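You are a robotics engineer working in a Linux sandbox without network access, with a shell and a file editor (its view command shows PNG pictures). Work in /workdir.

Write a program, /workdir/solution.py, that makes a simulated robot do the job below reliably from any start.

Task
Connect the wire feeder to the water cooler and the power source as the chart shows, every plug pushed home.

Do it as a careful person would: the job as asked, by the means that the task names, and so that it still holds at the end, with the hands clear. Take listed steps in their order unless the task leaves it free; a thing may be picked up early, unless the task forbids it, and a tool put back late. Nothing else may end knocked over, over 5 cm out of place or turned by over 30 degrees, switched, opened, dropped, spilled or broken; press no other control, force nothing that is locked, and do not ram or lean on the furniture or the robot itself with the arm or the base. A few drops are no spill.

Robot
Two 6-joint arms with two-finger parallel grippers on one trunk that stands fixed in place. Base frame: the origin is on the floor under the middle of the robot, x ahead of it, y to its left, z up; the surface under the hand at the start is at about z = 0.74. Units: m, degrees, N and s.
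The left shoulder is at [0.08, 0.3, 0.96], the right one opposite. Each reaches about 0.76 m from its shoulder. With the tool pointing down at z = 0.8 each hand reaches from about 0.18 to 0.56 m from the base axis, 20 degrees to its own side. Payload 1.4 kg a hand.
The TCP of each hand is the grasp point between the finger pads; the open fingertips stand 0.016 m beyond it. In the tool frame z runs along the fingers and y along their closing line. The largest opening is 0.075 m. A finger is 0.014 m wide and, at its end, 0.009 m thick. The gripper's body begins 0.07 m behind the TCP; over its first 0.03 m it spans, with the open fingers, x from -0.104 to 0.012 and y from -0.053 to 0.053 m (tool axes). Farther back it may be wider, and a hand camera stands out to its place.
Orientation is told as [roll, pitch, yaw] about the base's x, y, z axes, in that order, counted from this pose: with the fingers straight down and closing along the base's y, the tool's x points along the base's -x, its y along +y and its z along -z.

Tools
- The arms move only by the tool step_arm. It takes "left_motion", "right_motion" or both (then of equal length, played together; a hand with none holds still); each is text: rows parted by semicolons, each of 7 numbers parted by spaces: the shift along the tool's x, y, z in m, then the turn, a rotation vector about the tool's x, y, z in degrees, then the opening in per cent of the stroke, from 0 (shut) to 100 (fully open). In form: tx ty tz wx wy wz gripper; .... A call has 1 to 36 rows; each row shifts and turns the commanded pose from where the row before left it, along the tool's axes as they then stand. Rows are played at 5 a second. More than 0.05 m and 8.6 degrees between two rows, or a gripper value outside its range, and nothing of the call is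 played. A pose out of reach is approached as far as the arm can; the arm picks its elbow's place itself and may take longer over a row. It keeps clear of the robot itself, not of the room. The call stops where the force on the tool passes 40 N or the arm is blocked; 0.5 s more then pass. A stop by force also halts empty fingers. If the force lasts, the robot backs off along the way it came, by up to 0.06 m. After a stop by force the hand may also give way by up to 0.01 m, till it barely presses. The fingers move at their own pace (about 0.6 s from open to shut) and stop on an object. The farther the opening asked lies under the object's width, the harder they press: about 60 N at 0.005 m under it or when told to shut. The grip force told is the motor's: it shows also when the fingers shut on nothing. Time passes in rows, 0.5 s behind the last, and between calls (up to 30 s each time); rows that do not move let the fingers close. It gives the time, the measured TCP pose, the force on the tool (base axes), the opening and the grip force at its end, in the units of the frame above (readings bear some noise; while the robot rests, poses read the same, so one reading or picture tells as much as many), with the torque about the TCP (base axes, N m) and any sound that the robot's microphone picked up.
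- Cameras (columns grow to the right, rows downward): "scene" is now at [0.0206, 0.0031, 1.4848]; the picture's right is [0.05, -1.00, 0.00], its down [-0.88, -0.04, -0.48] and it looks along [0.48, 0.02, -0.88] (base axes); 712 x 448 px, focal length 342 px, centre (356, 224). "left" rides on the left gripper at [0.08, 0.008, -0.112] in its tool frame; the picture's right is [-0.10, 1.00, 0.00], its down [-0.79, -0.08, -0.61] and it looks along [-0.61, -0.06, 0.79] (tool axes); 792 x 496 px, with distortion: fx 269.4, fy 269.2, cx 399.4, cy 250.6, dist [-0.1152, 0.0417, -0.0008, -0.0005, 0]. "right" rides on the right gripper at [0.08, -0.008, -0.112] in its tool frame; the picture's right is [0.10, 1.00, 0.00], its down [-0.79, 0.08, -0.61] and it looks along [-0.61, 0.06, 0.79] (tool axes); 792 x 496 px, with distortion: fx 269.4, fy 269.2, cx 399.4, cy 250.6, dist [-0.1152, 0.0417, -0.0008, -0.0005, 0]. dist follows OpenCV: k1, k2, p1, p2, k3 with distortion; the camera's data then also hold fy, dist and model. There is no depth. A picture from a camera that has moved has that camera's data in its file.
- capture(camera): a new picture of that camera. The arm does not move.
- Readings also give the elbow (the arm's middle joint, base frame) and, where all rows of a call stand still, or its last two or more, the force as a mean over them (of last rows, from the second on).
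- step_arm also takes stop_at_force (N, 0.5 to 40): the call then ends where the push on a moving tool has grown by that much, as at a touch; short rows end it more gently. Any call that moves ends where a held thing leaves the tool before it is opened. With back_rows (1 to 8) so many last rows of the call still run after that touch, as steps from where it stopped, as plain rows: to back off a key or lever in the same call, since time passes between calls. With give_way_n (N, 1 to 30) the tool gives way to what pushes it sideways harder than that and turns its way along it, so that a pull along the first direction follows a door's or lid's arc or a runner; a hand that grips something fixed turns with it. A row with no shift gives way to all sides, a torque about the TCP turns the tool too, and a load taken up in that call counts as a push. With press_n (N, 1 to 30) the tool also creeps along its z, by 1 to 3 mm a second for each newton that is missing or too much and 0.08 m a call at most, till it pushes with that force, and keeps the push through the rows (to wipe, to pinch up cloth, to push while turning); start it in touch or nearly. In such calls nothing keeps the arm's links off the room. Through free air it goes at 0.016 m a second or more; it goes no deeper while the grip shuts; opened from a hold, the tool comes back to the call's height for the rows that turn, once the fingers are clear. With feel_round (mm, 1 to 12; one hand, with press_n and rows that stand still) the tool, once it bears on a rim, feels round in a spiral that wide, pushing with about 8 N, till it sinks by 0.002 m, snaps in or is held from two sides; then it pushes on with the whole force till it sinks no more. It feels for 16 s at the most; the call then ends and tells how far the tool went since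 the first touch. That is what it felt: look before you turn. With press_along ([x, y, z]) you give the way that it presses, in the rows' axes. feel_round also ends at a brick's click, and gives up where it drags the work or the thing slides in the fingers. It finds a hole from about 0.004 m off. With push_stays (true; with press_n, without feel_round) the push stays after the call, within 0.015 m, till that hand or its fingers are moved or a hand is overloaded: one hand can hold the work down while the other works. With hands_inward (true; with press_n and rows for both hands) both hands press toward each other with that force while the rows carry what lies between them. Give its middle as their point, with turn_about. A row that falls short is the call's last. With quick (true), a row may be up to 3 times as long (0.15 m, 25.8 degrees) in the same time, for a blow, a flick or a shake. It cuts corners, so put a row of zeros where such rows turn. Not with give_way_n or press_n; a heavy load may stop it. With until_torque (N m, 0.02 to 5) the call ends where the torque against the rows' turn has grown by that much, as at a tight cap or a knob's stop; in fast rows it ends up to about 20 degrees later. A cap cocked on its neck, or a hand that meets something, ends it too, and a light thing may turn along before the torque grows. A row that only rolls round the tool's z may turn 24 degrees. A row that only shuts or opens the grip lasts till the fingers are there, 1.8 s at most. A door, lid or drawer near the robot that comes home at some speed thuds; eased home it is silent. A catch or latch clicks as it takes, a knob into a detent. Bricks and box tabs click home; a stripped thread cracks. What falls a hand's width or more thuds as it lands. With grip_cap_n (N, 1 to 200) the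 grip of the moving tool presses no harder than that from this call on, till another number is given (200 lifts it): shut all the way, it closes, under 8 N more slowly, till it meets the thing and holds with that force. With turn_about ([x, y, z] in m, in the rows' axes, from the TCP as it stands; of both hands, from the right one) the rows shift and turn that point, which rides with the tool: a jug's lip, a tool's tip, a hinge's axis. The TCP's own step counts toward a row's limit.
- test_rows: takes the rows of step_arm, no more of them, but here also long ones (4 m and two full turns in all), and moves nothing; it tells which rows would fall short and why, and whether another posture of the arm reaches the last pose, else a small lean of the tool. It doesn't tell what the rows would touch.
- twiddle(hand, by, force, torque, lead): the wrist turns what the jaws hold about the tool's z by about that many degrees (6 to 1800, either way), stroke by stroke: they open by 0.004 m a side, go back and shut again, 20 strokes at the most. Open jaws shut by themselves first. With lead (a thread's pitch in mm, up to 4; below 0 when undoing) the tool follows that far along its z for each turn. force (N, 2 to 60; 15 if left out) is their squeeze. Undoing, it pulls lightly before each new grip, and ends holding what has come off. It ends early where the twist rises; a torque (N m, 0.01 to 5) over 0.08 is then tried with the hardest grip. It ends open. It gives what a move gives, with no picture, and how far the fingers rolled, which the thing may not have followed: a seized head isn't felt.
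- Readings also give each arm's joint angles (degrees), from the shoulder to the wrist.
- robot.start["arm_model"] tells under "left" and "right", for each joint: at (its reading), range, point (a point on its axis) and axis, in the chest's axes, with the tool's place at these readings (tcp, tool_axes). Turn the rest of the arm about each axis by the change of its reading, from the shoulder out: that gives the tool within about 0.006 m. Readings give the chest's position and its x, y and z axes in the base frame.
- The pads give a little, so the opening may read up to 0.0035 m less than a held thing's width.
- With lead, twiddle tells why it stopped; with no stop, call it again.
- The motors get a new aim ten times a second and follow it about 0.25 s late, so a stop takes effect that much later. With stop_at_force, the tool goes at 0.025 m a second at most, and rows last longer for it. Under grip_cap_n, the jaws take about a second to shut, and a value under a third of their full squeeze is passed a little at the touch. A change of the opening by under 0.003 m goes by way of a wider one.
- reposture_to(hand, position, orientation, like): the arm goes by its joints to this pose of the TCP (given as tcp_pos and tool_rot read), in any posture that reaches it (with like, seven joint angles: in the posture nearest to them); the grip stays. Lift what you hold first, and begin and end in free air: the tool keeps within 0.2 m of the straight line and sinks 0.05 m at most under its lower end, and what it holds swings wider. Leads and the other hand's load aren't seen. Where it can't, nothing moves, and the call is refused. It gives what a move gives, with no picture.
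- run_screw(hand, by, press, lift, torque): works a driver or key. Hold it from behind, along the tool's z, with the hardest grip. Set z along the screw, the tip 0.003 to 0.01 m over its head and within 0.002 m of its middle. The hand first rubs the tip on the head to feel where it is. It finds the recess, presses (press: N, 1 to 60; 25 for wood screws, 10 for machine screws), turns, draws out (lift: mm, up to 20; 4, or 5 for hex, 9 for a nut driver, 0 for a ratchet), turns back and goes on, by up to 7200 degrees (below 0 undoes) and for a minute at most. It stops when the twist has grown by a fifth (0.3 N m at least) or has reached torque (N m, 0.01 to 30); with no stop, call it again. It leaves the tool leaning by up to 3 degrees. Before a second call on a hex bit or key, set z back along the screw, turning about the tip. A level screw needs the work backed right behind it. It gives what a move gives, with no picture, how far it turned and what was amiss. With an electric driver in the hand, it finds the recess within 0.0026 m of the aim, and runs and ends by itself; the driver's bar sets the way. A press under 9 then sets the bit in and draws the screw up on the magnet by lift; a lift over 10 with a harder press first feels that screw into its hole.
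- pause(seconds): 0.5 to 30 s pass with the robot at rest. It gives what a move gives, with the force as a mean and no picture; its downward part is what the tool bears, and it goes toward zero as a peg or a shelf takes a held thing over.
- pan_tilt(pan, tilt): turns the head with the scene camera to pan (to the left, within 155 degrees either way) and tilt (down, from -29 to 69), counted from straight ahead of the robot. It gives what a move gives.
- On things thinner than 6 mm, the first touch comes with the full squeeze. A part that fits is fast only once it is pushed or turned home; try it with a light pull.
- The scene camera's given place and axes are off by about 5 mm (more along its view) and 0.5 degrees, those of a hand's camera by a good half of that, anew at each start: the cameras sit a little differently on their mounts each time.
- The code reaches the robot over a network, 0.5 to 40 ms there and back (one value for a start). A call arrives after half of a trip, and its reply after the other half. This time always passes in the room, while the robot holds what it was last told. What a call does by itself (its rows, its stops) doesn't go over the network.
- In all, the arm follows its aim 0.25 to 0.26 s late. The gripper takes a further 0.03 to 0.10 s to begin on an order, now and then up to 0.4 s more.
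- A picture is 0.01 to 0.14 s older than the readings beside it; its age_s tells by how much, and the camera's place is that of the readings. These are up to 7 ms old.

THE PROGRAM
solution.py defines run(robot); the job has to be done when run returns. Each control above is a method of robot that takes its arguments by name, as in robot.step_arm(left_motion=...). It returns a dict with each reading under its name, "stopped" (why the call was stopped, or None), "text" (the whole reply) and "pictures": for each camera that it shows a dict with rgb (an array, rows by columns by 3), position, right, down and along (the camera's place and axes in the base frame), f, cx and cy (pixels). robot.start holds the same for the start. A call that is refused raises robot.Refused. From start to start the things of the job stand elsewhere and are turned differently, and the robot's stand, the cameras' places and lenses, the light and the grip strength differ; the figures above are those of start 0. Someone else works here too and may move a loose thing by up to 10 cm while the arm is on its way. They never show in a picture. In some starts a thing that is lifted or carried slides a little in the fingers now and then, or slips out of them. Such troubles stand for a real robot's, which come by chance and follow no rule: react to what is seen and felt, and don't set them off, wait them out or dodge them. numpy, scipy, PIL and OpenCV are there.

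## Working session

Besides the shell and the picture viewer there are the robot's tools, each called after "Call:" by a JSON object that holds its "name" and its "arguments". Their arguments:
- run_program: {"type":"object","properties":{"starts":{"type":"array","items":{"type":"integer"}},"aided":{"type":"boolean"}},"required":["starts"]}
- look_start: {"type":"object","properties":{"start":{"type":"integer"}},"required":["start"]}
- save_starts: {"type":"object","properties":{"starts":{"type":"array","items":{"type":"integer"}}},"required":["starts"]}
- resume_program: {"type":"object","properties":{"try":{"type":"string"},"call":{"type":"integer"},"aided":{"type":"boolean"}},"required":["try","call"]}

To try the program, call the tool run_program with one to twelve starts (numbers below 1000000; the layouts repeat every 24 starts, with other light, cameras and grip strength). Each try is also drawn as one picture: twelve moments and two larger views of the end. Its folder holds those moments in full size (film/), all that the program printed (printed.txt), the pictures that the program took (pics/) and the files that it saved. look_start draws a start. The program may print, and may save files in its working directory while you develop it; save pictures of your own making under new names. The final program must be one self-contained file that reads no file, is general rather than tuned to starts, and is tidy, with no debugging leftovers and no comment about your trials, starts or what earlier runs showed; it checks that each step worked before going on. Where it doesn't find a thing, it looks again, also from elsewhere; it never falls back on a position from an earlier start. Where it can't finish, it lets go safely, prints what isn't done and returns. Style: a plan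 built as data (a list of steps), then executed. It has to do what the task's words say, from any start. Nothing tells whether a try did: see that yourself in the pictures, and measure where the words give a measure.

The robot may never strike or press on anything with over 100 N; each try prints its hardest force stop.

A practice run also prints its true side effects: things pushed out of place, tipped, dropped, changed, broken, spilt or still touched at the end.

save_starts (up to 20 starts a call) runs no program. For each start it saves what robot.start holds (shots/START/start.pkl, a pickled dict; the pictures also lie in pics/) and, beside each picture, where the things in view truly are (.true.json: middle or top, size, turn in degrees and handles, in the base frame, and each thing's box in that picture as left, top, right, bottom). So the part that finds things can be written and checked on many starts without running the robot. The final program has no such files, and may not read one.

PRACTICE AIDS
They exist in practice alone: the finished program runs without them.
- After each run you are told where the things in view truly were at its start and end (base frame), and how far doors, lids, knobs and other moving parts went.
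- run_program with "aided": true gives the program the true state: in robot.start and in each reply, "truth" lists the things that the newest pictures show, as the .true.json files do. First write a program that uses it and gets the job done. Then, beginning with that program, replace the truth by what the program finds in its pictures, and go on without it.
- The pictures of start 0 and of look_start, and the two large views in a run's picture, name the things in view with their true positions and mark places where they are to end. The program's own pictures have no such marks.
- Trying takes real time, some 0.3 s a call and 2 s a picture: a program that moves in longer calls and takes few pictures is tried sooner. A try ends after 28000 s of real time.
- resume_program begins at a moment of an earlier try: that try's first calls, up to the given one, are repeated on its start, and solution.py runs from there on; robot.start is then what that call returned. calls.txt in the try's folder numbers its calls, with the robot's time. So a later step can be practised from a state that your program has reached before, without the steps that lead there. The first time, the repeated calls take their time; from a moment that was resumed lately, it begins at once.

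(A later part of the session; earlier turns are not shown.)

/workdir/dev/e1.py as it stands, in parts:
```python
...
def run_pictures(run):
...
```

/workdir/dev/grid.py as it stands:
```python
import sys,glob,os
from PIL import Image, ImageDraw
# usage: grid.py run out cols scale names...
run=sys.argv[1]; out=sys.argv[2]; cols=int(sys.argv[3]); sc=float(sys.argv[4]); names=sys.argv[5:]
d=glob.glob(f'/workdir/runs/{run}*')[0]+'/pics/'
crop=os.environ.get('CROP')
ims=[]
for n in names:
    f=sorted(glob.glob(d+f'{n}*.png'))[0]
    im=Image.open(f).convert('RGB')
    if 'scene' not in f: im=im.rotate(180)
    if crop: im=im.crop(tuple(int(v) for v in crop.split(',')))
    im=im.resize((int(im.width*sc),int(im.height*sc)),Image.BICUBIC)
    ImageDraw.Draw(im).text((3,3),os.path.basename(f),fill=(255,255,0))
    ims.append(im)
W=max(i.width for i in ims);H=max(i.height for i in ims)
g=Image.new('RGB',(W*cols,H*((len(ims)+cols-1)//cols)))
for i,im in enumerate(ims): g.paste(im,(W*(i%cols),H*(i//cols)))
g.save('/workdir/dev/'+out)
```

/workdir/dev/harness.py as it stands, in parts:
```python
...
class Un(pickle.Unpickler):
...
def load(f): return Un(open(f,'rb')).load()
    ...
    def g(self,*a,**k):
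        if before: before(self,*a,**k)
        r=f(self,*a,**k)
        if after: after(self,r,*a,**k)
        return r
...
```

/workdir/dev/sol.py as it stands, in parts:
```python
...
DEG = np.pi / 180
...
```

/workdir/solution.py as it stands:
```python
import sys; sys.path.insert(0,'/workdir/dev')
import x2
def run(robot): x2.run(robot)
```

Call:
{"name": "run_program", "arguments": {"starts": [1,4,5,7], "aided": true}}

```text
start 1: the program ran to its end; ended at 238 s after 178 calls; force stops 1, the hardest at 40 N; side effects: none; picture: runs/017_start1/film.png
truly, at the start (base frame, m): blue hose middle [0.431, 0.104, 0.746]; blue plug middle [0.42, 0.352, 0.749], turned -179.0 degrees; blue plug middle [0.441, -0.144, 0.749], turned 178.0 degrees; red hose middle [0.346, 0.027, 0.746]; red plug middle [0.358, 0.274, 0.749], turned 175.0 degrees; red plug middle [0.334, -0.221, 0.749], turned 176.0 degrees; green hose middle [0.359, -0.133, 0.746]; green plug middle [0.366, 0.115, 0.749], turned 8.0 degrees; green plug middle [0.351, -0.382, 0.749], turned 178.0 degrees; grey lead middle [0.301, -0.054, 0.746]; grey plug middle [0.305, 0.197, 0.752], turned 180.0 degrees; grey plug middle [0.301, -0.305, 0.752], turned 0.0 degrees; black lead middle [0.235, 0.0, 0.748]; black plug middle [0.241, 0.26, 0.753], turned -2.0 degrees; black plug middle [0.229, -0.261, 0.753], turned 179.0 degrees; water cooler middle [0.61, 0.25, 0.861], turned -90.0 degrees
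truly, at the end (base frame, m): blue hose middle [0.431, 0.104, 0.746]; blue plug middle [0.42, 0.352, 0.749], turned -179.0 degrees; blue plug middle [0.441, -0.144, 0.749], turned 178.0 degrees; red hose middle [0.343, 0.025, 0.746]; red plug middle [0.365, 0.272, 0.749], turned 179.0 degrees; red plug middle [0.3, -0.219, 0.749], turned -11.0 degrees; green hose middle [0.359, -0.133, 0.746]; green plug middle [0.369, 0.115, 0.749], turned -2.0 degrees; green plug middle [0.351, -0.382, 0.749], turned 179.0 degrees; grey lead middle [0.339, -0.122, 0.796]; grey plug middle [0.315, 0.115, 0.752], turned -8.0 degrees; grey plug middle [0.47, -0.29, 0.855], turned -99.0 degrees; black lead middle [0.243, -0.134, 0.736]; black plug middle [0.486, -0.124, 0.795], turned 96.0 degrees; water cooler middle [0.61, 0.25, 0.861], turned -90.0 degrees; power source middle [0.634, -0.29, 0.871], turned -89.0 degrees
seated 2 missing ['blue/f', 'blue/c', 'red/f', 'red/c', 'green/f', 'green/p', 'grey/f', 'black/p'] setbacks 2 real 532 cpu 48

start 4: the program ran to its end; ended at 268 s after 216 calls; force stops 0; side effects: none; picture: runs/017_start4/film.png
truly, at the start (base frame, m): blue hose middle [0.468, 0.068, 0.75]; blue plug middle [0.424, 0.312, 0.749], turned 7.0 degrees; blue plug middle [0.517, -0.175, 0.749], turned -163.0 degrees; red hose middle [0.386, -0.005, 0.746]; red plug middle [0.367, 0.242, 0.749], turned 0.0 degrees; red plug middle [0.439, -0.246, 0.749], turned -161.0 degrees; green hose middle [0.474, -0.195, 0.746]; green plug middle [0.503, 0.052, 0.749], turned 173.0 degrees; green plug middle [0.458, -0.443, 0.749], turned -2.0 degrees; grey lead middle [0.361, -0.237, 0.746]; grey plug middle [0.343, 0.013, 0.752], turned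 -176.0 degrees; grey plug middle [0.384, -0.488, 0.752], turned 5.0 degrees; black lead middle [0.288, -0.149, 0.748]; black plug middle [0.301, 0.112, 0.753], turned -3.0 degrees; black plug middle [0.275, -0.41, 0.753], turned 177.0 degrees; water cooler middle [0.66, 0.2, 0.861], turned -90.0 degrees
truly, at the end (base frame, m): blue hose middle [0.468, 0.068, 0.75]; blue plug middle [0.424, 0.312, 0.749], turned 7.0 degrees; blue plug middle [0.517, -0.175, 0.749], turned -163.0 degrees; red hose middle [0.354, 0.026, 0.748]; red plug middle [0.382, 0.271, 0.749], turned 171.0 degrees; red plug middle [0.363, -0.221, 0.749], turned 3.0 degrees; green hose middle [0.474, -0.195, 0.746]; green plug middle [0.503, 0.052, 0.749], turned 173.0 degrees; green plug middle [0.458, -0.443, 0.749], turned -2.0 degrees; grey lead middle [0.383, -0.189, 0.785]; grey plug middle [0.362, 0.046, 0.752], turned -6.0 degrees; grey plug middle [0.517, -0.35, 0.855], turned 110.0 degrees; black lead middle [0.269, -0.372, 0.724]; black plug middle [0.502, -0.411, 0.795], turned -101.0 degrees; water cooler middle [0.66, 0.2, 0.861], turned -90.0 degrees; power source middle [0.676, -0.381, 0.871], turned -101.0 degrees
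seated 2 missing ['blue/f', 'blue/c', 'red/f', 'red/c', 'green/f', 'green/p', 'grey/f', 'black/f'] setbacks 2 real 589 cpu 49

start 5: the program ran to its end; ended at 218 s after 161 calls; force stops 1, the hardest at 40 N; side effects: hook black lead a on the floor; hook black lead b on the floor; picture: runs/017_start5/film.png
truly, at the start (base frame, m): blue hose middle [0.42, 0.037, 0.748]; blue plug middle [0.403, 0.284, 0.749], turned 4.0 degrees; blue plug middle [0.428, -0.211, 0.749], turned -179.0 degrees; red hose middle [0.317, 0.017, 0.746]; red plug middle [0.308, 0.265, 0.749], turned 177.0 degrees; red plug middle [0.325, -0.231, 0.749], turned -180.0 degrees; green hose middle [0.411, -0.127, 0.746]; green plug middle [0.462, 0.116, 0.749], turned 165.0 degrees; green plug middle [0.38, -0.373, 0.749], turned 176.0 degrees; grey lead middle [0.308, -0.217, 0.746]; grey plug middle [0.293, 0.034, 0.752], turned -176.0 degrees; grey plug middle [0.326, -0.467, 0.752], turned 4.0 degrees; black lead middle [0.248, -0.134, 0.748]; black plug middle [0.248, 0.127, 0.753], turned 0.0 degrees; black plug middle [0.248, -0.395, 0.753], turned -180.0 degrees; water cooler middle [0.607, 0.188, 0.861], turned -91.0 degrees
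truly, at the end (base frame, m): blue hose middle [0.42, 0.037, 0.748]; blue plug middle [0.403, 0.284, 0.749], turned 4.0 degrees; blue plug middle [0.428, -0.211, 0.749], turned -179.0 degrees; red hose middle [0.318, 0.017, 0.767]; red plug middle [0.472, 0.149, 0.795], turned -44.0 degrees; red plug middle [0.304, -0.211, 0.749], turned -168.0 degrees; green hose middle [0.411, -0.127, 0.746]; green plug middle [0.462, 0.116, 0.749], turned 165.0 degrees; green plug middle [0.38, -0.373, 0.749], turned 176.0 degrees; grey lead middle [0.325, -0.168, 0.791]; grey plug middle [0.293, 0.06, 0.752], turned 166.0 degrees; grey plug middle [0.48, -0.324, 0.855], turned 74.0 degrees; water cooler middle [0.607, 0.188, 0.861], turned -91.0 degrees; power source middle [0.636, -0.37, 0.871], turned -106.0 degrees; wire feeder middle [0.625, -0.065, 0.861], turned -90.0 degrees
seated 2 missing ['blue/f', 'blue/c', 'red/f', 'green/f', 'green/p', 'grey/f', 'black/f', 'black/p'] setbacks 2 real 482 cpu 46

start 7: the program ran to its end; ended at 213 s after 154 calls; force stops 0; side effects: none; picture: runs/017_start7/film.png
truly, at the start (base frame, m): blue hose middle [0.455, 0.242, 0.746]; blue plug middle [0.426, 0.488, 0.749], turned 180.0 degrees; blue plug middle [0.484, -0.005, 0.749], turned -175.0 degrees; red hose middle [0.392, 0.086, 0.746]; red plug middle [0.379, 0.333, 0.749], turned 177.0 degrees; red plug middle [0.404, -0.162, 0.749], turned -179.0 degrees; green hose middle [0.454, -0.12, 0.746]; green plug middle [0.425, 0.127, 0.749], turned -179.0 degrees; green plug middle [0.483, -0.367, 0.749], turned -175.0 degrees; grey lead middle [0.339, -0.104, 0.746]; grey plug middle [0.345, 0.147, 0.752], turned 179.0 degrees; grey plug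 middle [0.337, -0.355, 0.752], turned -1.0 degrees; black lead middle [0.288, -0.027, 0.748]; black plug middle [0.287, 0.235, 0.753], turned 0.0 degrees; black plug middle [0.288, -0.288, 0.753], turned -180.0 degrees; water cooler middle [0.679, 0.292, 0.861], turned -93.0 degrees
truly, at the end (base frame, m): blue hose middle [0.455, 0.242, 0.746]; blue plug middle [0.426, 0.488, 0.749], turned 180.0 degrees; blue plug middle [0.484, -0.005, 0.749], turned -175.0 degrees; red hose middle [0.365, 0.135, 0.761]; red plug middle [0.543, 0.259, 0.795], turned -89.0 degrees; red plug middle [0.279, -0.086, 0.749], turned 170.0 degrees; green hose middle [0.454, -0.12, 0.746]; green plug middle [0.425, 0.127, 0.749], turned -179.0 degrees; green plug middle [0.483, -0.367, 0.749], turned -175.0 degrees; grey lead middle [0.359, -0.086, 0.798]; grey plug middle [0.31, 0.147, 0.752], turned -9.0 degrees; grey plug middle [0.508, -0.244, 0.854], turned 93.0 degrees; black lead middle [0.276, -0.068, 0.726]; black plug middle [0.514, -0.071, 0.795], turned 114.0 degrees; water cooler middle [0.679, 0.292, 0.861], turned -93.0 degrees; power source middle [0.672, -0.24, 0.871], turned -88.0 degrees
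seated 3 missing ['blue/f', 'blue/c', 'red/f', 'green/f', 'green/p', 'grey/f', 'black/p'] setbacks 1 real 476 cpu 49
```

```bash
cd /workdir; for s in 1 7; do echo == $s; grep -vE 'aimed|shut|order|end ' runs/017_start$s/log.txt | cut -c1-165 | sed 's/  */ /g'; done
```

```text
== 1
[0 0s] look scene True [0.8 0.71 0.47]
[10 21s] == red 0 real 42
[11 21s] hold red right cooler at [0.357 0.249] hd 87 s 0.053 lean 47 roll 0 m 12.9 match 0.70 truth-est [0.2 0.7 0. ] yaw -1.6 tilt 90
[13 33s] look right False drift [ 0. -0. 0.] [0. 0. 0.] [-0. 0.4 0.6 -7. -0.4 2.2]
[19 43s] look right False drift [-0. -0. 0.] [0. 0. 0.] [-0. 0.4 0.6 -7. -0.4 2.2]
[19 43s] PIC white False truth-est [-7.4 -6. -2.2] 91
[19 43s] roll 45
[23 47s] near [-6.2 3.3 10.8] [-0.1 0.2 -0. ] F [ 1. 1.6 -1.3]
[24 47s] look right False drift [-0. 0. 0.] [0. 0. 0.] [-0. 0.4 0.6 -7. -0.4 2.2]
[24 47s] PIC near False truth-est [-1.3 0.8 0.1] 91
[25 49s] touch [ 2.9 4.2 15.9] [ 0.2 -0.6 0.1] F [-4.9 -2.4 0.9]
[30 54s] pass 4 [ 2.7 6.4 11.6] [2.9 7.1 9.2] [2.8 7.5 7.2] [2.9 8. 3.6] [2.6 8.6 0.6]
[35 58s] pass 2.5 [2.8 7.1 0.2] [ 2.9 6.7 -0.3] [2.9 5.6 1.7] [2.9 4.9 3.8] [2.8 4.5 6.7]
[40 63s] pass 1 [2.7 3.9 7.3] [2.7 3.9 6.4] [2.9 4.3 4.7] [3. 4.7 2.8] [3. 5.3 0.4]
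[45 67s] pass -0.5 [3.1 5.3 0.7] [2.9 4. 0.6] [3.1 3.2 2.2] [2.7 2.1 4.7] [2.8 2. 7.1]
[50 72s] pass -2 [2.8 1.5 7.5] [2.6 1.2 6.6] [2.8 1.3 6.1] [3. 2. 4.] [2.9 2.7 0.2]
[55 76s] pass -3.5 [2.9 2.5 0.2] [ 4.5 -0.5 0.3] [ 4. -1.1 1.1] [ 2.8 -1.8 2.8] [ 2.7 -2.1 5.8]
[56 76s] look right False drift [-0. 0. -0.] [0. 0. 0.] [-0. 0.4 0.6 -7. -0.4 2.2]
[56 76s] PIC missed False truth-est [-3.2 2.3 -0.7] 91
[57 77s] !! The red lead: did not go in
[64 90s] hold red right cooler at [0.361 0.249] hd 88 s 0.053 lean 47 roll 0 m 13.0 match 0.70 truth-est [0.2 1.1 0. ] yaw 0.0 tilt 90
[72 108s] look right False drift [-0. 0. 0.] [0. 0. 0.] [-0.2 -0.3 0.4 -5.9 -0.8 1.8]
[72 108s] PIC white False truth-est [-11.5 -6.6 -1.3] 91
[72 108s] roll 45
[76 112s] near [-5.8 4.3 11.5] [-0.1 0.2 0.1] F [-0.9 -1.4 1.1]
[77 112s] look right False drift [-0. 0. 0.] [0. 0. 0.] [-0.2 -0.3 0.4 -5.9 -0.8 1.8]
[77 112s] PIC near False truth-est [-0.5 -0.4 -0.5] 91
[78 114s] touch [ 1.8 4.1 12.6] [-0.1 -0.1 0. ] F [-4.3 -0.2 0.6]
[83 118s] pass 4 [1.7 5.6 7.6] [1.9 6.3 5.6] [1.8 6.4 2.2] [ 1.9 6.9 -1. ] [ 2. 7.3 -3.1]
[88 123s] pass 2.5 [ 2.1 7. -3. ] [ 2. 7. -2.5] [ 1.9 5.2 -1.6] [1.5 4.2 0.6] [3.1 1.2 2.4]
[93 127s] pass 1 [2.8 0.3 3.4] [2.9 0.4 1.3] [4.1 1.2 0.7] [4.6 1.5 0.5] [ 6.9 1.3 -0.1]
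[94 127s] look right False drift [-0. 0. 0.] [0. 0. 0.] [-0.2 -0.3 0.4 -5.9 -0.8 1.8]
[94 127s] PIC entered False truth-est [-2.2 -0.8 -0.5] 92
[95 129s] push 8 [11.2 0.4 1.4] [ 0.4 -0.5 0.1] F [-4. 1.9 -0.4]
[96 130s] push 12 [14.3 -0.5 1.4] [-0.3 -0.3 0. ] F [-12.6 -2.1 2.9]
[97 131s] push 16 [17. -1.2 1.4] [-0.3 -0.5 -0.2] F [-26. -11.5 4. ]
[98 132s] | stopped in row 2 (right hand): the force on the tool passed its limit at 40 N (the readings are from after the stop); th
[98 132s] !! The red lead: the right arm stopped: stopped in row 2 (right hand): the force on the tool passed its limit at 40 N (the readings are from after the stop
[104 144s] == grey 0 real 306
[105 144s] hold grey right power at [ 0.294 -0.294] hd -82 s 0.050 lean 48 roll -7 m 12.8 match 0.61 truth-est [1.1 0.5 0. ] yaw 0.1 tilt 90
[113 161s] PIC white True truth-est [-3.2 0.2 0.3] 91
[113 161s] roll 0
[117 165s] near [-6.4 4.5 10.7] [ 0.3 0.3 -0.1] F [ 1.6 -0.1 -0.6]
[118 165s] PIC near True truth-est [ 0.2 -0.9 -0.1] 91
[119 167s] touch [ 1.3 3.5 13.1] [-0. 0. -0.] F [-7.1 0.2 0.6]
[124 172s] pass 4 [1. 3.5 7.5] [1.4 3.7 4.1] [1.3 3.8 2. ] [ 3.1 2.7 -0.1] [ 4.9 3. -0.9]
[125 172s] PIC entered True truth-est [ 0.9 -1.2 0.3] 92
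[126 174s] push 8 [ 7.4 -0.9 0.7] [-0.3 0.1 -0.3] F [-7.4 0.3 -1.3]
[127 175s] push 12 [ 9.8 -0.6 0.9] [-0.1 0.1 -0.4] F [-12.7 0.1 3.6]
[128 177s] push 16 [13.1 -0.3 2.1] [-0.1 0.2 -0.3] F [-13.3 0.1 -2.6]
[129 178s] | heard: snap
[129 178s] push 20 [15.5 -0.3 2.6] [-0.2 -0.1 -0.3] F [-13.8 -0.5 0.3]
[131 180s] PIC home True truth-est [ 0.5 -0.3 -0.1] 90
[134 184s] == black 1 real 386
[135 184s] hold black left feeder at [ 0.228 -0.239] hd -92 s 0.062 lean 46 roll 0 m 13.7 match 0.73 truth-est [0.8 1.5 0. ] yaw 0.7 tilt 90
[143 202s] PIC white True truth-est [11.6 0.3 0.1] 89
[143 202s] roll 0
[147 206s] near [-4.7 6.1 12.2] [0.6 0. 0.4] F [-6.5 -0.8 -0.8]
[148 206s] PIC near True truth-est [-0.2 -0.7 -0.5] 91
[149 208s] touch [ 1.3 5.5 13.1] [ 0.8 -0.3 -0.1] F [-12.3 1.2 0.7]
[154 213s] pass 4 [1.8 5.2 8.7] [1.5 5.2 5.8] [1.8 5.6 2.8] [1.7 5.8 0.1] [ 1.9 5.3 -2.2]
[159 217s] pass 2.5 [ 2.3 4.5 -4.3] [ 2.3 4.6 -3.8] [ 2.1 4. -2.3] [1.8 4.4 0.9] [1.6 5. 3.6]
[164 221s] pass 1 [1.6 4.8 4.3] [1.1 5.2 3.5] [1.3 5. 0.9] [ 1.7 5.2 -2.2] [ 2.2 4.4 -5.6]
[166 223s] pass -0.5 [ 3.6 2.8 -4.9] [ 5.5 2.3 -2.5]
[167 223s] PIC entered True truth-est [-0.7 -1.3 0.8] 94
[168 225s] push 8 [9.4 3.1 0.9] [ 0.9 -0.6 -0.4] F [-8.3 -4.8 -1.2]
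[169 226s] push 12 [15.7 3.7 2.8] [ 0.6 -0.9 -0.3] F [-13.7 -0.8 -1. ]
[170 227s] push 16 [18.2 4.4 3. ] [ 1. -0.5 -0.7] F [-19. -0.1 -1.8]
[171 228s] push 20 [21.2 4.4 2.2] [ 1.2 -0.6 -0.8] F [-17.9 -7.4 -0.8]
[172 230s] | heard: snap
[172 230s] push 24 [25.8 4.4 3.1] [ 1.1 -0.8 -0.5] F [-24.7 0.9 -2.7]
[174 231s] PIC home True truth-est [-0.9 -0.9 -0.3] 89
== 7
[0 0s] look scene True [0.73 0.25 0.5 ]
[10 22s] == red 0 real 54
[11 22s] hold red left cooler at [0.382 0.307] hd 93 s 0.053 lean 47 roll 7 m 11.3 match 0.69 truth-est [1.2 1.6 0. ] yaw -6.4 tilt 90
[19 45s] PIC white True truth-est [2.2 0. 0. ] 89
[19 45s] roll 0
[22 48s] near [-5.4 3.4 12. ] [ 0. 0. -0.] F [-0.2 -0. -1.6]
[23 48s] PIC near True truth-est [-0.1 0.6 -0.5] 90
[24 50s] touch [0.3 4. 9.6] [0.3 0.9 0.1] F [-7.5 -0.7 0.5]
[29 55s] pass 4 [0.3 3.9 4.9] [-0. 3.6 1.8] [ 0.2 3.9 -1.2] [-0.1 4.2 -3.9] [ 0.1 3.7 -8. ]
[34 60s] pass 2.5 [-0. 2.8 -7.8] [ 0.2 3.2 -6.8] [ 0.2 2.7 -4.2] [ 0.5 2.2 -0.7] [0.5 2.1 2.4]
[39 64s] pass 1 [0.5 1.7 2.7] [0.2 1.5 1.9] [ 0.2 1.6 -1.6] [-0.1 1.3 -4.5] [ 0.2 2.2 -7.9]
[44 69s] pass -0.5 [-0. 1.3 -7.8] [ 0.3 1.2 -6. ] [ 0.2 1.3 -3.6] [ 0.3 0.2 -0.8] [ 1.6 -0.8 2.7]
[47 72s] pass -2 [ 1.3 -1.2 2.9] [ 1.5 -1.8 2. ] [ 3.7 -1.2 0.5]
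[48 72s] PIC entered True truth-est [-0.3 0.3 -0.4] 90
[49 74s] push 8 [6.7 1. 1.1] [0.7 0.2 0.4] F [-4.4 0.9 -1.1]
[50 75s] push 12 [9.6 0.4 1.9] [0.6 0.5 0.3] F [-9.3 1. 0.8]
[51 76s] push 16 [12.6 0.4 2.3] [0.6 0.1 0.3] F [-11.9 0.8 0.9]
[52 78s] | heard: snap
[52 78s] push 20 [16.7 0.5 2.6] [ 0.6 -0. 0.2] F [-17.1 0.9 1.9]
[54 80s] PIC home True truth-est [-0.4 0.7 -0.9] 89
[57 85s] == grey 1 real 170
[58 85s] hold grey right power at [ 0.336 -0.335] hd -92 s 0.050 lean 48 roll 0 m 13.4 match 0.55 truth-est [ 1.1 -0.4 0. ] yaw 1.6 tilt 90
[66 102s] PIC white True truth-est [ 4.3 -0.6 0.1] 90
[66 102s] roll -10
[70 106s] near [-5.8 3.4 10.6] [-0.1 0.3 -0.1] F [ 1.8 0.4 -1.6]
[71 106s] PIC near True truth-est [0.2 0. 0.3] 90
[72 108s] touch [ 1.8 3.8 13.3] [-0. -0. -0.2] F [-5.2 -0.9 0.3]
[77 113s] pass 4 [1.5 3.5 7.4] [1.4 4.6 4.8] [1.4 3.7 1.3] [ 1.4 3.6 -2.5] [ 1.5 2.6 -4.7]
[82 118s] pass 2.5 [ 1.5 2.4 -5. ] [ 1.7 2.2 -3.4] [1.6 2.4 0. ] [2. 2.6 2.6] [1.6 4. 4.7]
[87 122s] pass 1 [1.9 2.5 5.5] [1.8 2.4 4.5] [1.6 1.9 1.8] [ 1.6 1.7 -2.1] [ 1.8 0.7 -4.7]
[92 127s] pass -0.5 [ 3.5 -0.6 -3.6] [ 3.1 -0.8 -2.1] [ 2.6 -0.5 1.4] [ 2.7 -0.1 2.8] [3.2 0.5 7.9]
[95 129s] pass -2 [ 3.4 -0.6 7.7] [ 4.6 -0.8 6.7] [ 5.2 -0.9 6.1]
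[96 129s] PIC entered True truth-est [-0.4 0.3 -0.7] 81
[97 132s] push 8 [7.9 0.2 4.2] [ 0. -0.5 -0.3] F [-9.5 0.2 1.5]
[98 133s] push 12 [10.1 -0.2 2.5] [-0.1 -0.3 -0.3] F [-12.8 0.4 1.8]
[99 134s] push 16 [13.3 -0.3 3.3] [-0. -0. -0.4] F [-11.8 -0.9 -1.3]
[100 136s] | heard: snap
[100 136s] push 20 [15.6 0.1 2.6] [-0.1 0.1 -0.3] F [-16. -1.1 -2.1]
[102 137s] PIC home True truth-est [-0.6 1.1 1.1] 89
[105 142s] == black 2 real 305
[106 142s] hold black right power at [ 0.287 -0.266] hd -89 s 0.062 lean 46 roll -22 m 11.1 match 0.82 truth-est [1. 1. 0.] yaw -0.9 tilt 90
[111 156s] !! The black lead: the fingers did not close on it alone
[115 162s] hold black left feeder at [ 0.284 -0.268] hd -90 s 0.062 lean 46 roll 0 m 5.4 match 0.79 truth-est [0.8 1. 0. ] yaw -1.2 tilt 90
[123 180s] PIC white True truth-est [ 7.6 -0.5 -0.4] 88
[123 180s] roll 0
[127 184s] near [-7.1 5. 10.9] [0.3 0.4 0.3] F [-4.6 -2.2 -0.2]
[128 184s] PIC near True truth-est [-0.1 0.5 -0.3] 90
[129 187s] touch [ 0.7 5.1 13.1] [ 0.1 -0. -0.3] F [-10.1 -1.9 0.6]
[134 192s] pass 4 [0.7 4.8 7.9] [0.6 4.4 4.3] [0.7 4.3 1.6] [ 1. 4.3 -1.4] [ 0.5 4.1 -3.5]
[139 196s] pass 2.5 [ 0.8 3.8 -5.3] [ 0.9 3.7 -4.3] [ 0.5 3.1 -3.3] [ 0.6 3.3 -1.6] [1.4 2.4 2.4]
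[143 200s] pass 1 [1.2 1.7 3.3] [1.7 1.3 1.6] [3.1 1. 1. ] [5.6 1. 0.2]
[144 200s] PIC entered True truth-est [ 0.1 0.1 -0. ] 91
[145 202s] push 8 [8.8 1.7 1.3] [-0.1 -0.3 -0.3] F [-10.5 -1. -1.1]
[146 203s] push 12 [14.9 1.9 3.1] [-0.1 -0.7 -0.2] F [-10.1 -3.3 -1.9]
[147 204s] push 16 [17.6 2.5 2.9] [ 0.4 -0.2 -0.5] F [-18.4 -0.4 1.4]
[148 205s] | heard: snap
[148 205s] push 20 [21.8 3. 3.5] [ 0.2 -0.6 -0.2] F [-16.6 -2.7 -0.4]
[150 207s] PIC home True truth-est [ 0.5 0.5 -0.5] 89
```

```bash
cd /workdir; grep -E 'aimed|shut|BLIND' runs/017_start{1,4,5,7}/log.txt | cut -c13-150| sed 's/  */ /g'; cat > dev/x2v.py <<'E'
import sys; sys.path.insert(0,'/workdir/dev')
from e1 import *
import harness
from PIL import ImageDraw
def pics(run):
    d,P=run_pictures(run); by={p[0]:p for p in P}
    for f in sorted(glob.glob(d+'/snap_*_pic.pkl')):
        n=int(f.split('snap_')[1][:3]); job,x=harness.load(f); yield n,job,x,by[n]
if __name__=='__main__':
    ims=[]
    for run in sys.argv[2:]:
        for n,job,x,p in pics(run):
            if x[4] in sys.argv[1].split(','):
                im=Image.fromarray(p[2]['rgb']).rotate(180).crop((396-70,248-75,396+70,248+45)).resize((420,360),Image.BICUBIC); ImageDraw.Draw(im).text((3,3),f'{run} {n} {x[0]} {x[4]}',fill=(255,0,255)); ims.append(im)
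    c=4; g=Image.new('RGB',(420*c,360*((len(ims)+c-1)//c)))
    for i,im in enumerate(ims): g.paste(im,(420*(i%c),360*(i//c)))
    g.save('/workdir/dev/g.png')
E
python3 dev/x2v.py white,near,entered,home 017_start7
```

```text
rt1/log.txt:[13 33s] aimed [15.4 -0.4] 2.7 truth-est [-15.2 0.6 0. ] yaw -4.3 tilt 90
rt1/log.txt:[16 38s] shut 0.0161 F [-2. -2.8 5.1] tool err [ 4.2 -2.3 4.7] [ 0.1 -1.3 -0.2]
rt1/log.txt:[66 98s] aimed [17.4 -0.4] -0.8 truth-est [-17.3 1.6 0. ] yaw 0.8 tilt 90
rt1/log.txt:[69 103s] shut 0.0162 F [-1. -3.6 6.2] tool err [ 6.8 -2.3 8.2] [ 0.4 -1.9 -0.6]
rt1/log.txt:[107 152s] aimed [ 4.8 -0.4] -0.3 truth-est [-3.7 1. 0. ] yaw 0.5 tilt 90
rt1/log.txt:[110 156s] shut 0.0224 F [0.4 1. 3.7] tool err [ 1.8 0.3 -0.2] [-0.4 -0.3 0.2]
rt1/log.txt:[137 192s] aimed [-10.5 2.6] 0.1 truth-est [11.3 -1.1 0. ] yaw 0.6 tilt 90
rt1/log.txt:[140 197s] shut 0.0245 F [0.3 1.4 3. ] tool err [ 0.7 0.8 -0. ] [-0.1 -0.4 0. ]
rt4/log.txt:[13 34s] aimed [-3.1 -0.3] -0.2 truth-est [2.7 3.2 0. ] yaw 0.6 tilt 90
rt4/log.txt:[16 38s] shut 0.016 F [-1.8 -2.5 1.9] tool err [ 1.7 -0.2 -0.7] [ 0.3 -1. -0.5]
rt4/log.txt:[66 96s] aimed [-2.7 -0.2] -0.5 truth-est [1. 3.8 0. ] yaw 0.4 tilt 90
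rt4/log.txt:[69 101s] shut 0.0159 F [-0.3 -1.9 1.6] tool err [ 1.4 -0.7 -0.4] [-0.1 0. -0.1]
rt4/log.txt:[119 159s] aimed [3.7 0.2] 0.9 truth-est [-2.7 -1.9 0. ] yaw -0.2 tilt 90
rt4/log.txt:[122 164s] shut 0.0219 F [-3.2 1.6 5.9] tool err [ 0.7 -0.2 -1.3] [-0. -0.3 -0.2]
rt4/log.txt:[167 213s] aimed [-4.7 0.3] -0.4 truth-est [ 7.8 -0.9 0. ] yaw 0.4 tilt 90
rt4/log.txt:[170 218s] shut 0.0245 F [-1.3 2.8 4.7] tool err [ 1.1 -0.1 -0.4] [-0. -0.3 -0.4]
rt5/log.txt:[13 33s] aimed [-2. 0.9] -0.4 truth-est [2. 0.6 0. ] yaw -4.5 tilt 90
rt5/log.txt:[16 38s] shut 0.016 F [-0.4 -2.1 2.7] tool err [ 2. -0.7 0.7] [ 0.1 -0.4 -0.1]
rt5/log.txt:[61 90s] aimed [0.6 1. ] 0.6 truth-est [0.1 0.7 0. ] yaw 0.1 tilt 90
rt5/log.txt:[64 95s] shut 0.0223 F [-2.1 2.8 6.7] tool err [-0.6 -0.6 0.7] [ 0.3 -0.5 -0. ]
rt5/log.txt:[101 139s] aimed [-2.3 0.5] 0.9 truth-est [4.5 1.3 0. ] yaw -1.4 tilt 90
rt5/log.txt:[110 158s] aimed [-10.9 1.3] -0.3 truth-est [15.1 1.3 0. ] yaw -1.7 tilt 90
rt5/log.txt:[113 163s] shut 0.0239 F [0.1 2.8 7.4] tool err [ 1.1 -0.5 1.5] [-0.2 -0.6 -0.6]
rt7/log.txt:[13 35s] aimed [-0.7 1.4] -1.3 truth-est [1.9 0.8 0. ] yaw -5.1 tilt 90
rt7/log.txt:[16 40s] shut 0.0157 F [ 0.2 -1.7 3.7] tool err [ 0.1 -1.4 -0.7] [ 0.2 -0.4 -0.2]
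rt7/log.txt:[60 92s] aimed [ 0.8 -3. ] 1.1 truth-est [0.3 2.2 0. ] yaw 0.5 tilt 90
rt7/log.txt:[63 97s] shut 0.0217 F [0.6 3.9 8.9] tool err [-0. 1.6 0.7] [-0.4 -0.9 -0.2]
rt7/log.txt:[108 151s] aimed [-20.9 -0. ] 0.3 truth-est [22. 0.8 0. ] yaw -1.2 tilt 90
rt7/log.txt:[111 156s] shut 0.0159 F [1.2 0.6 4.7] tool err [ 1.2 -2.1 1.1] [ 0.4 -1. -0.5]
rt7/log.txt:[117 170s] aimed [-7.9 1.7] -0.7 truth-est [ 8.6 -0.3 0. ] yaw -0.4 tilt 90
rt7/log.txt:[120 176s] shut 0.0244 F [-0.1 1.4 2.1] tool err [ 1.7 0.3 -0.9] [-0. -0.3 0.3]
```

View /workdir/dev/g.png

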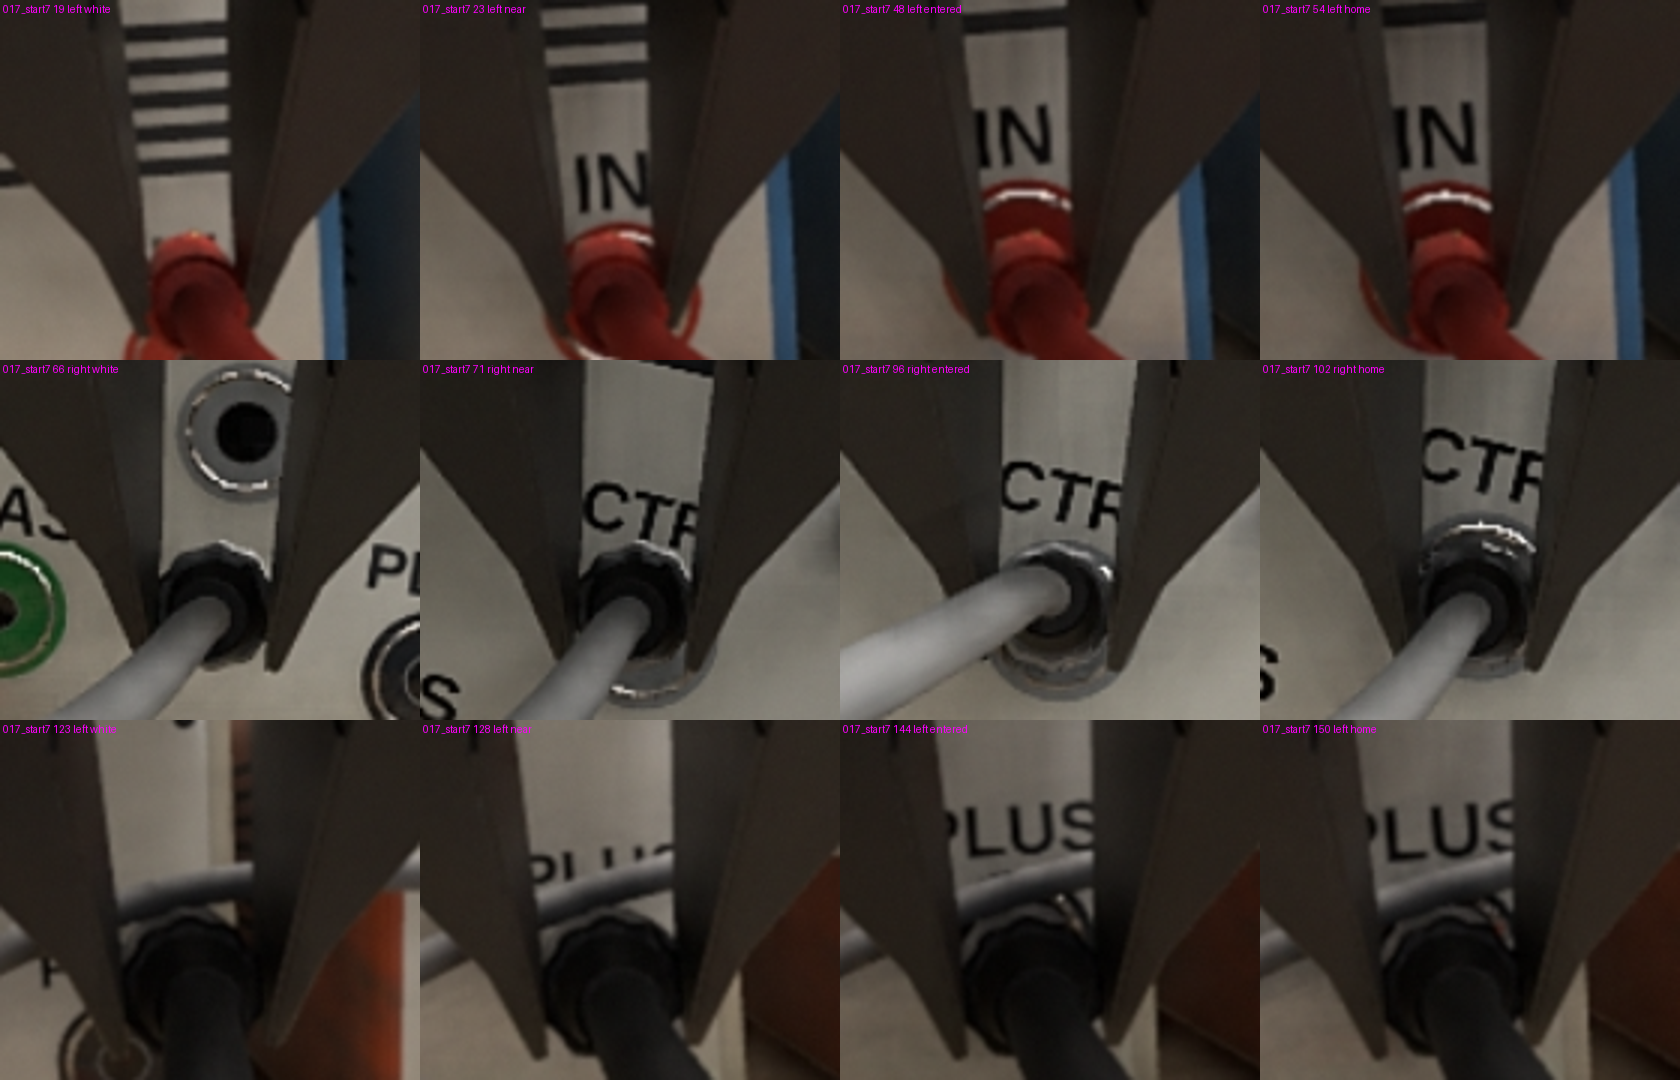

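```bash
cd /workdir; ls runs/017_start1/pics | grep png | head -14 | tr '\n' ' '; python3 dev/grid.py 017_start1 g.png 2 1 000_right 010_right 017_right 024_right; cat dev/e8.py; python3 - <<'E'
import sys,glob; sys.path.insert(0,'/workdir/dev')
import harness; from harness import *
for run in ('017_start1','015_start1'):
  for f in sorted(glob.glob(f'/workdir/runs/{run}/snap_*_look.pkl'))[:14]:
    j,x=load(f); print(f[-16:-9],x[0],np.round(j.calibration.state[24:30]/DEG,1),np.round(j.calibration.state[30:33]*1e3,1),np.round(np.sqrt(np.diag(j.calibration.covariance))[24:30]/DEG,1))
E
```

```text
000_left.png 000_right.png 000_scene.png 004_scene.png 006_left.png 010_right.png 013_scene.png 014_scene.png 017_right.png 024_right.png 030_right.png 067_right.png 078_scene.png 081_right.png """replays a run's pictures through the calibration"""
import sys,glob; sys.path.insert(0,'/workdir/dev')
from e1 import *; import sol
np.set_printoptions(precision=1,suppress=True,linewidth=200)
LAST=[]
f0=sol.fit_edges
def fe(*a,**k):
    r=f0(*a,**k); LAST[:]=r[2:]; return r
sol.fit_edges=fe
class R: pass
for run in sys.argv[1:]:
    d,pics=run_pictures(run); n0=int(d.split('start')[1]); r=R(); r.start=pickle.load(open(f'/workdir/shots/{n0}/start.pkl','rb')); job=Job(r); C=job.calibration
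    v=job.view('scene',r.start['pictures']['scene']); C.find_machines(v); st=true_state(n0); k=[i for i in (0,3,6) if st[i]][0]; line=''
    for n,cam,p,rd,tr,f in [(0,h,r.start['pictures'][h],r.start,0,0) for h in ('scene','left','right')]+pics:
        job.body.note(rd); v=job.view(cam,p); p0=v.pose; v=job.look(cam,p,wide=(n==0 and cam!='scene'))
        if cam=='scene': line+=f' [{n}s {int(v.anchored)} {LAST}]'; continue
        M=C.mount[cam].inverse(); e=((v.pose@M).at-(p0@M).at)*1e3
        line+=f' [{n}{cam[0]} {"" if v.anchored else "FAIL "}{LAST[0]}/{LAST[1]} {np.linalg.norm(e):.1f}]'
    print(run,line); print('  frame',(C.state[k:k+3]-st[k:k+3])*[1e3,1e3,1/DEG],*[np.r_[C.state[C.SLOTS[h]][:6]/DEG,C.state[C.SLOTS[h]][6:]*1e3] for h in SIDES])
nap_000 right [-0.   0.3  0.4 -7.  -0.3  2.1] [-0.1 -0.8 -2.5] [0.5 0.5 0.6 0.9 0.4 0.7]
nap_003 scene [-0.   0.3  0.4 -7.1 -0.3  2.1] [-0.  -0.8 -2.5] [0.5 0.5 0.6 0.9 0.4 0.7]
nap_005 left [-0.   0.3  0.4 -7.  -0.3  2. ] [ 0.7 -0.6 -2.6] [0.5 0.5 0.6 0.9 0.4 0.7]
nap_008 right [-0.   0.4  0.6 -7.  -0.4  2.2] [ 0.4 -0.7 -2.3] [0.4 0.5 0.5 0.8 0.3 0.5]
nap_010 scene [-0.   0.4  0.6 -7.  -0.4  2.2] [ 0.4 -0.6 -2.3] [0.4 0.5 0.5 0.8 0.3 0.5]
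nap_011 scene [-0.   0.4  0.6 -7.  -0.4  2.2] [ 0.4 -0.6 -2.3] [0.4 0.5 0.5 0.8 0.3 0.5]
nap_013 right [-0.   0.4  0.6 -7.  -0.4  2.2] [ 0.4 -0.6 -2.3] [0.4 0.5 0.5 0.8 0.3 0.5]
nap_019 right [-0.   0.4  0.6 -7.  -0.4  2.2] [ 0.4 -0.6 -2.3] [0.4 0.5 0.5 0.8 0.3 0.5]
nap_024 right [-0.   0.4  0.6 -7.  -0.4  2.2] [ 0.4 -0.6 -2.3] [0.4 0.5 0.5 0.8 0.3 0.5]
nap_056 right [-0.   0.4  0.6 -7.  -0.4  2.2] [ 0.4 -0.6 -2.3] [0.4 0.5 0.5 0.8 0.3 0.5]
nap_064 scene [-0.   0.4  0.6 -7.  -0.4  2.2] [ 0.4 -0.6 -2.3] [0.4 0.5 0.5 0.8 0.3 0.5]
nap_066 right [-0.2 -0.3  0.4 -5.9 -0.8  1.8] [-0.4 -1.2 -0.7] [0.3 0.4 0.5 0.6 0.3 0.3]
nap_072 right [-0.2 -0.3  0.4 -5.9 -0.8  1.8] [-0.4 -1.2 -0.7] [0.3 0.4 0.5 0.6 0.3 0.3]
nap_077 right [-0.2 -0.3  0.4 -5.9 -0.8  1.8] [-0.4 -1.2 -0.7] [0.3 0.4 0.5 0.6 0.3 0.3]
nap_000 right [-0.   0.3  0.4 -7.  -0.3  2.1] [-0.1 -0.8 -2.5] [0.5 0.5 0.6 0.9 0.4 0.7]
nap_003 scene [-0.   0.3  0.4 -7.1 -0.3  2.1] [-0.  -0.8 -2.5] [0.5 0.5 0.6 0.9 0.4 0.7]
nap_005 left [-0.   0.3  0.4 -7.  -0.3  2. ] [ 0.7 -0.6 -2.6] [0.5 0.5 0.6 0.9 0.4 0.7]
nap_008 right [-0.   0.4  0.5 -7.  -0.4  2.2] [ 0.4 -0.6 -2.2] [0.4 0.5 0.5 0.8 0.3 0.5]
nap_010 scene [-0.   0.4  0.5 -7.  -0.4  2.2] [ 0.4 -0.5 -2.2] [0.4 0.5 0.5 0.8 0.3 0.5]
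nap_011 scene [-0.   0.4  0.6 -7.  -0.4  2.2] [ 0.4 -0.5 -2.2] [0.4 0.5 0.5 0.8 0.3 0.5]
nap_013 left [-0.   0.4  0.6 -7.  -0.4  2.2] [ 0.4 -0.5 -2.2] [0.4 0.5 0.5 0.8 0.3 0.4]
nap_019 left [-0.   0.4  0.5 -7.  -0.4  2.2] [ 0.4 -0.4 -2.2] [0.4 0.5 0.5 0.8 0.3 0.4]
nap_046 scene [-0.   0.4  0.5 -7.  -0.4  2.2] [ 0.5 -0.4 -2.2] [0.4 0.5 0.5 0.8 0.3 0.4]
nap_048 left [-0.   0.4  0.5 -7.  -0.4  2.2] [ 0.5 -0.4 -2.2] [0.4 0.5 0.5 0.8 0.3 0.4]
nap_054 left [-0.   0.4  0.6 -7.  -0.4  2.2] [ 0.5 -0.5 -2.2] [0.4 0.5 0.5 0.8 0.3 0.4]
nap_081 scene [-0.   0.4  0.6 -7.  -0.4  2.2] [ 0.5 -0.5 -2.2] [0.4 0.5 0.5 0.8 0.3 0.4]
nap_083 left [-0.   0.4  0.6 -7.  -0.4  2.2] [ 0.5 -0.5 -2.2] [0.4 0.5 0.5 0.8 0.3 0.4]
nap_089 left [-0.   0.4  0.6 -7.  -0.4  2.2] [ 0.5 -0.6 -2.2] [0.4 0.5 0.5 0.8 0.3 0.4]
```

View /workdir/dev/g.png

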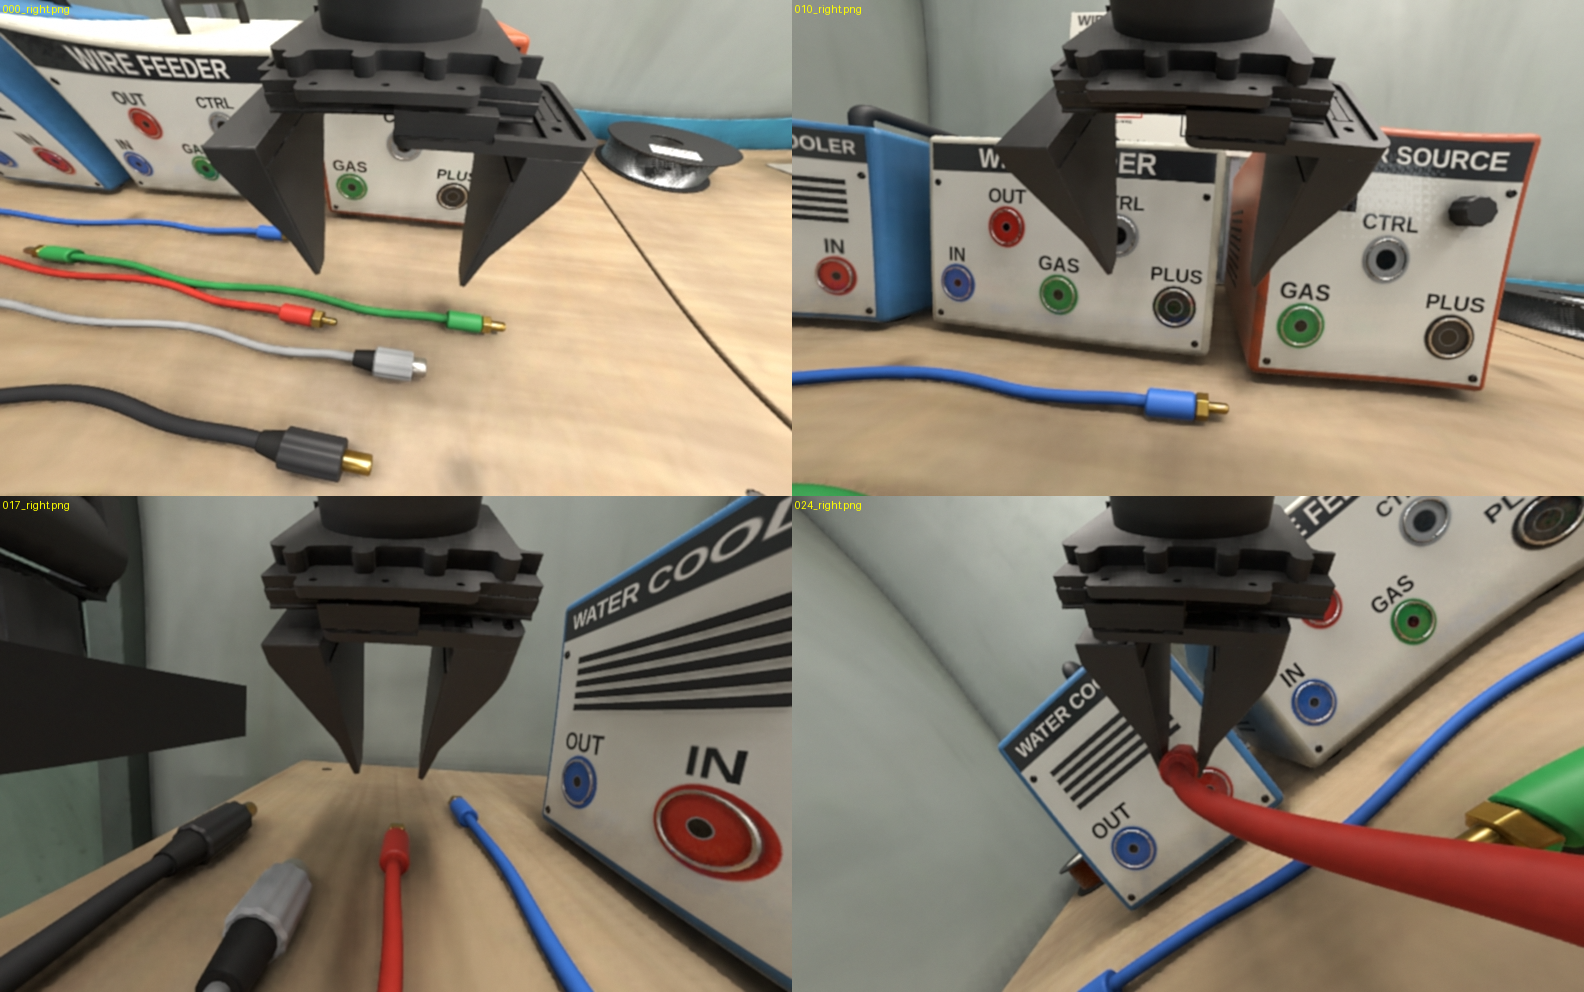

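```bash
cd /workdir; grep -vE 'shut|order|end |pass|push|PIC|near|touch' runs/017_start5/log.txt | cut -c1-175 | sed 's/  */ /g' | tail -14; grep -vE 'shut|order|end |pass|push|near|touch' runs/017_start4/log.txt | cut -c1-175 | sed 's/  */ /g' | head -14; ls runs/017_start5/pics | grep png | tail -9 | tr '\n' ' '
```

```text
[53 76s] | heard: snap
[58 84s] == grey 1 real 180
[59 84s] hold grey right power at [ 0.323 -0.447] hd -87 s 0.050 lean 48 roll 0 m 10.2 match 0.60 truth-est [0.8 1.9 0. ] yaw 0.7 tilt 90
[61 90s] aimed [0.6 1. ] 0.6 truth-est [0.1 0.7 0. ] yaw 0.1 tilt 90
[67 100s] roll -10
[93 125s] | heard: snap
[98 132s] == black 2 real 298
[99 132s] hold black right power at [ 0.246 -0.372] hd -90 s 0.062 lean 46 roll 0 m 15.9 match 0.77 truth-est [2.2 2.2 0. ] yaw -0.5 tilt 90
[101 139s] aimed [-2.3 0.5] 0.9 truth-est [4.5 1.3 0. ] yaw -1.4 tilt 90
[108 150s] hold black right power at [ 0.247 -0.372] hd -89 s 0.062 lean 46 roll 0 m 16.0 match 0.79 truth-est [4.3 2.4 0. ] yaw -2.1 tilt 90
[110 158s] aimed [-10.9 1.3] -0.3 truth-est [15.1 1.3 0. ] yaw -1.7 tilt 90
[116 168s] roll 40
[154 204s] !! The black lead: did not go in
[160 218s] | heard: thud, thud
[0 0s] look scene True [0.76 0.79 0.36]
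[10 22s] == red 0 real 45
[11 22s] hold red right cooler at [0.37 0.217] hd 90 s 0.053 lean 47 roll 0 m 12.9 match 0.70 truth-est [-0.4 2.7 0. ] yaw 0.4 tilt 90
[13 34s] aimed [-3.1 -0.3] -0.2 truth-est [2.7 3.2 0. ] yaw 0.6 tilt 90
[19 43s] PIC white True truth-est [ 1.9 -1.8 -0.8] 90
[19 43s] roll 0
[56 76s] PIC missed True truth-est [-0.7 1.5 -0.6] 88
[57 78s] !! The red lead: did not go in
[64 89s] hold red right cooler at [0.374 0.213] hd 83 s 0.053 lean 47 roll 0 m 13.3 match 0.74 truth-est [-1.6 3.4 0. ] yaw -0.2 tilt 90
[66 96s] aimed [-2.7 -0.2] -0.5 truth-est [1. 3.8 0. ] yaw 0.4 tilt 90
[72 106s] PIC white True truth-est [-1.4 -0.6 -1.3] 90
[72 106s] roll 5
[109 139s] PIC missed True truth-est [0.2 0.6 0.9] 89
[110 140s] !! The red lead: did not go in
114_right.png 118_scene.png 121_right.png 129_scene.png 131_right.png 138_right.png 144_right.png 179_right.png 188_scene.png 
```

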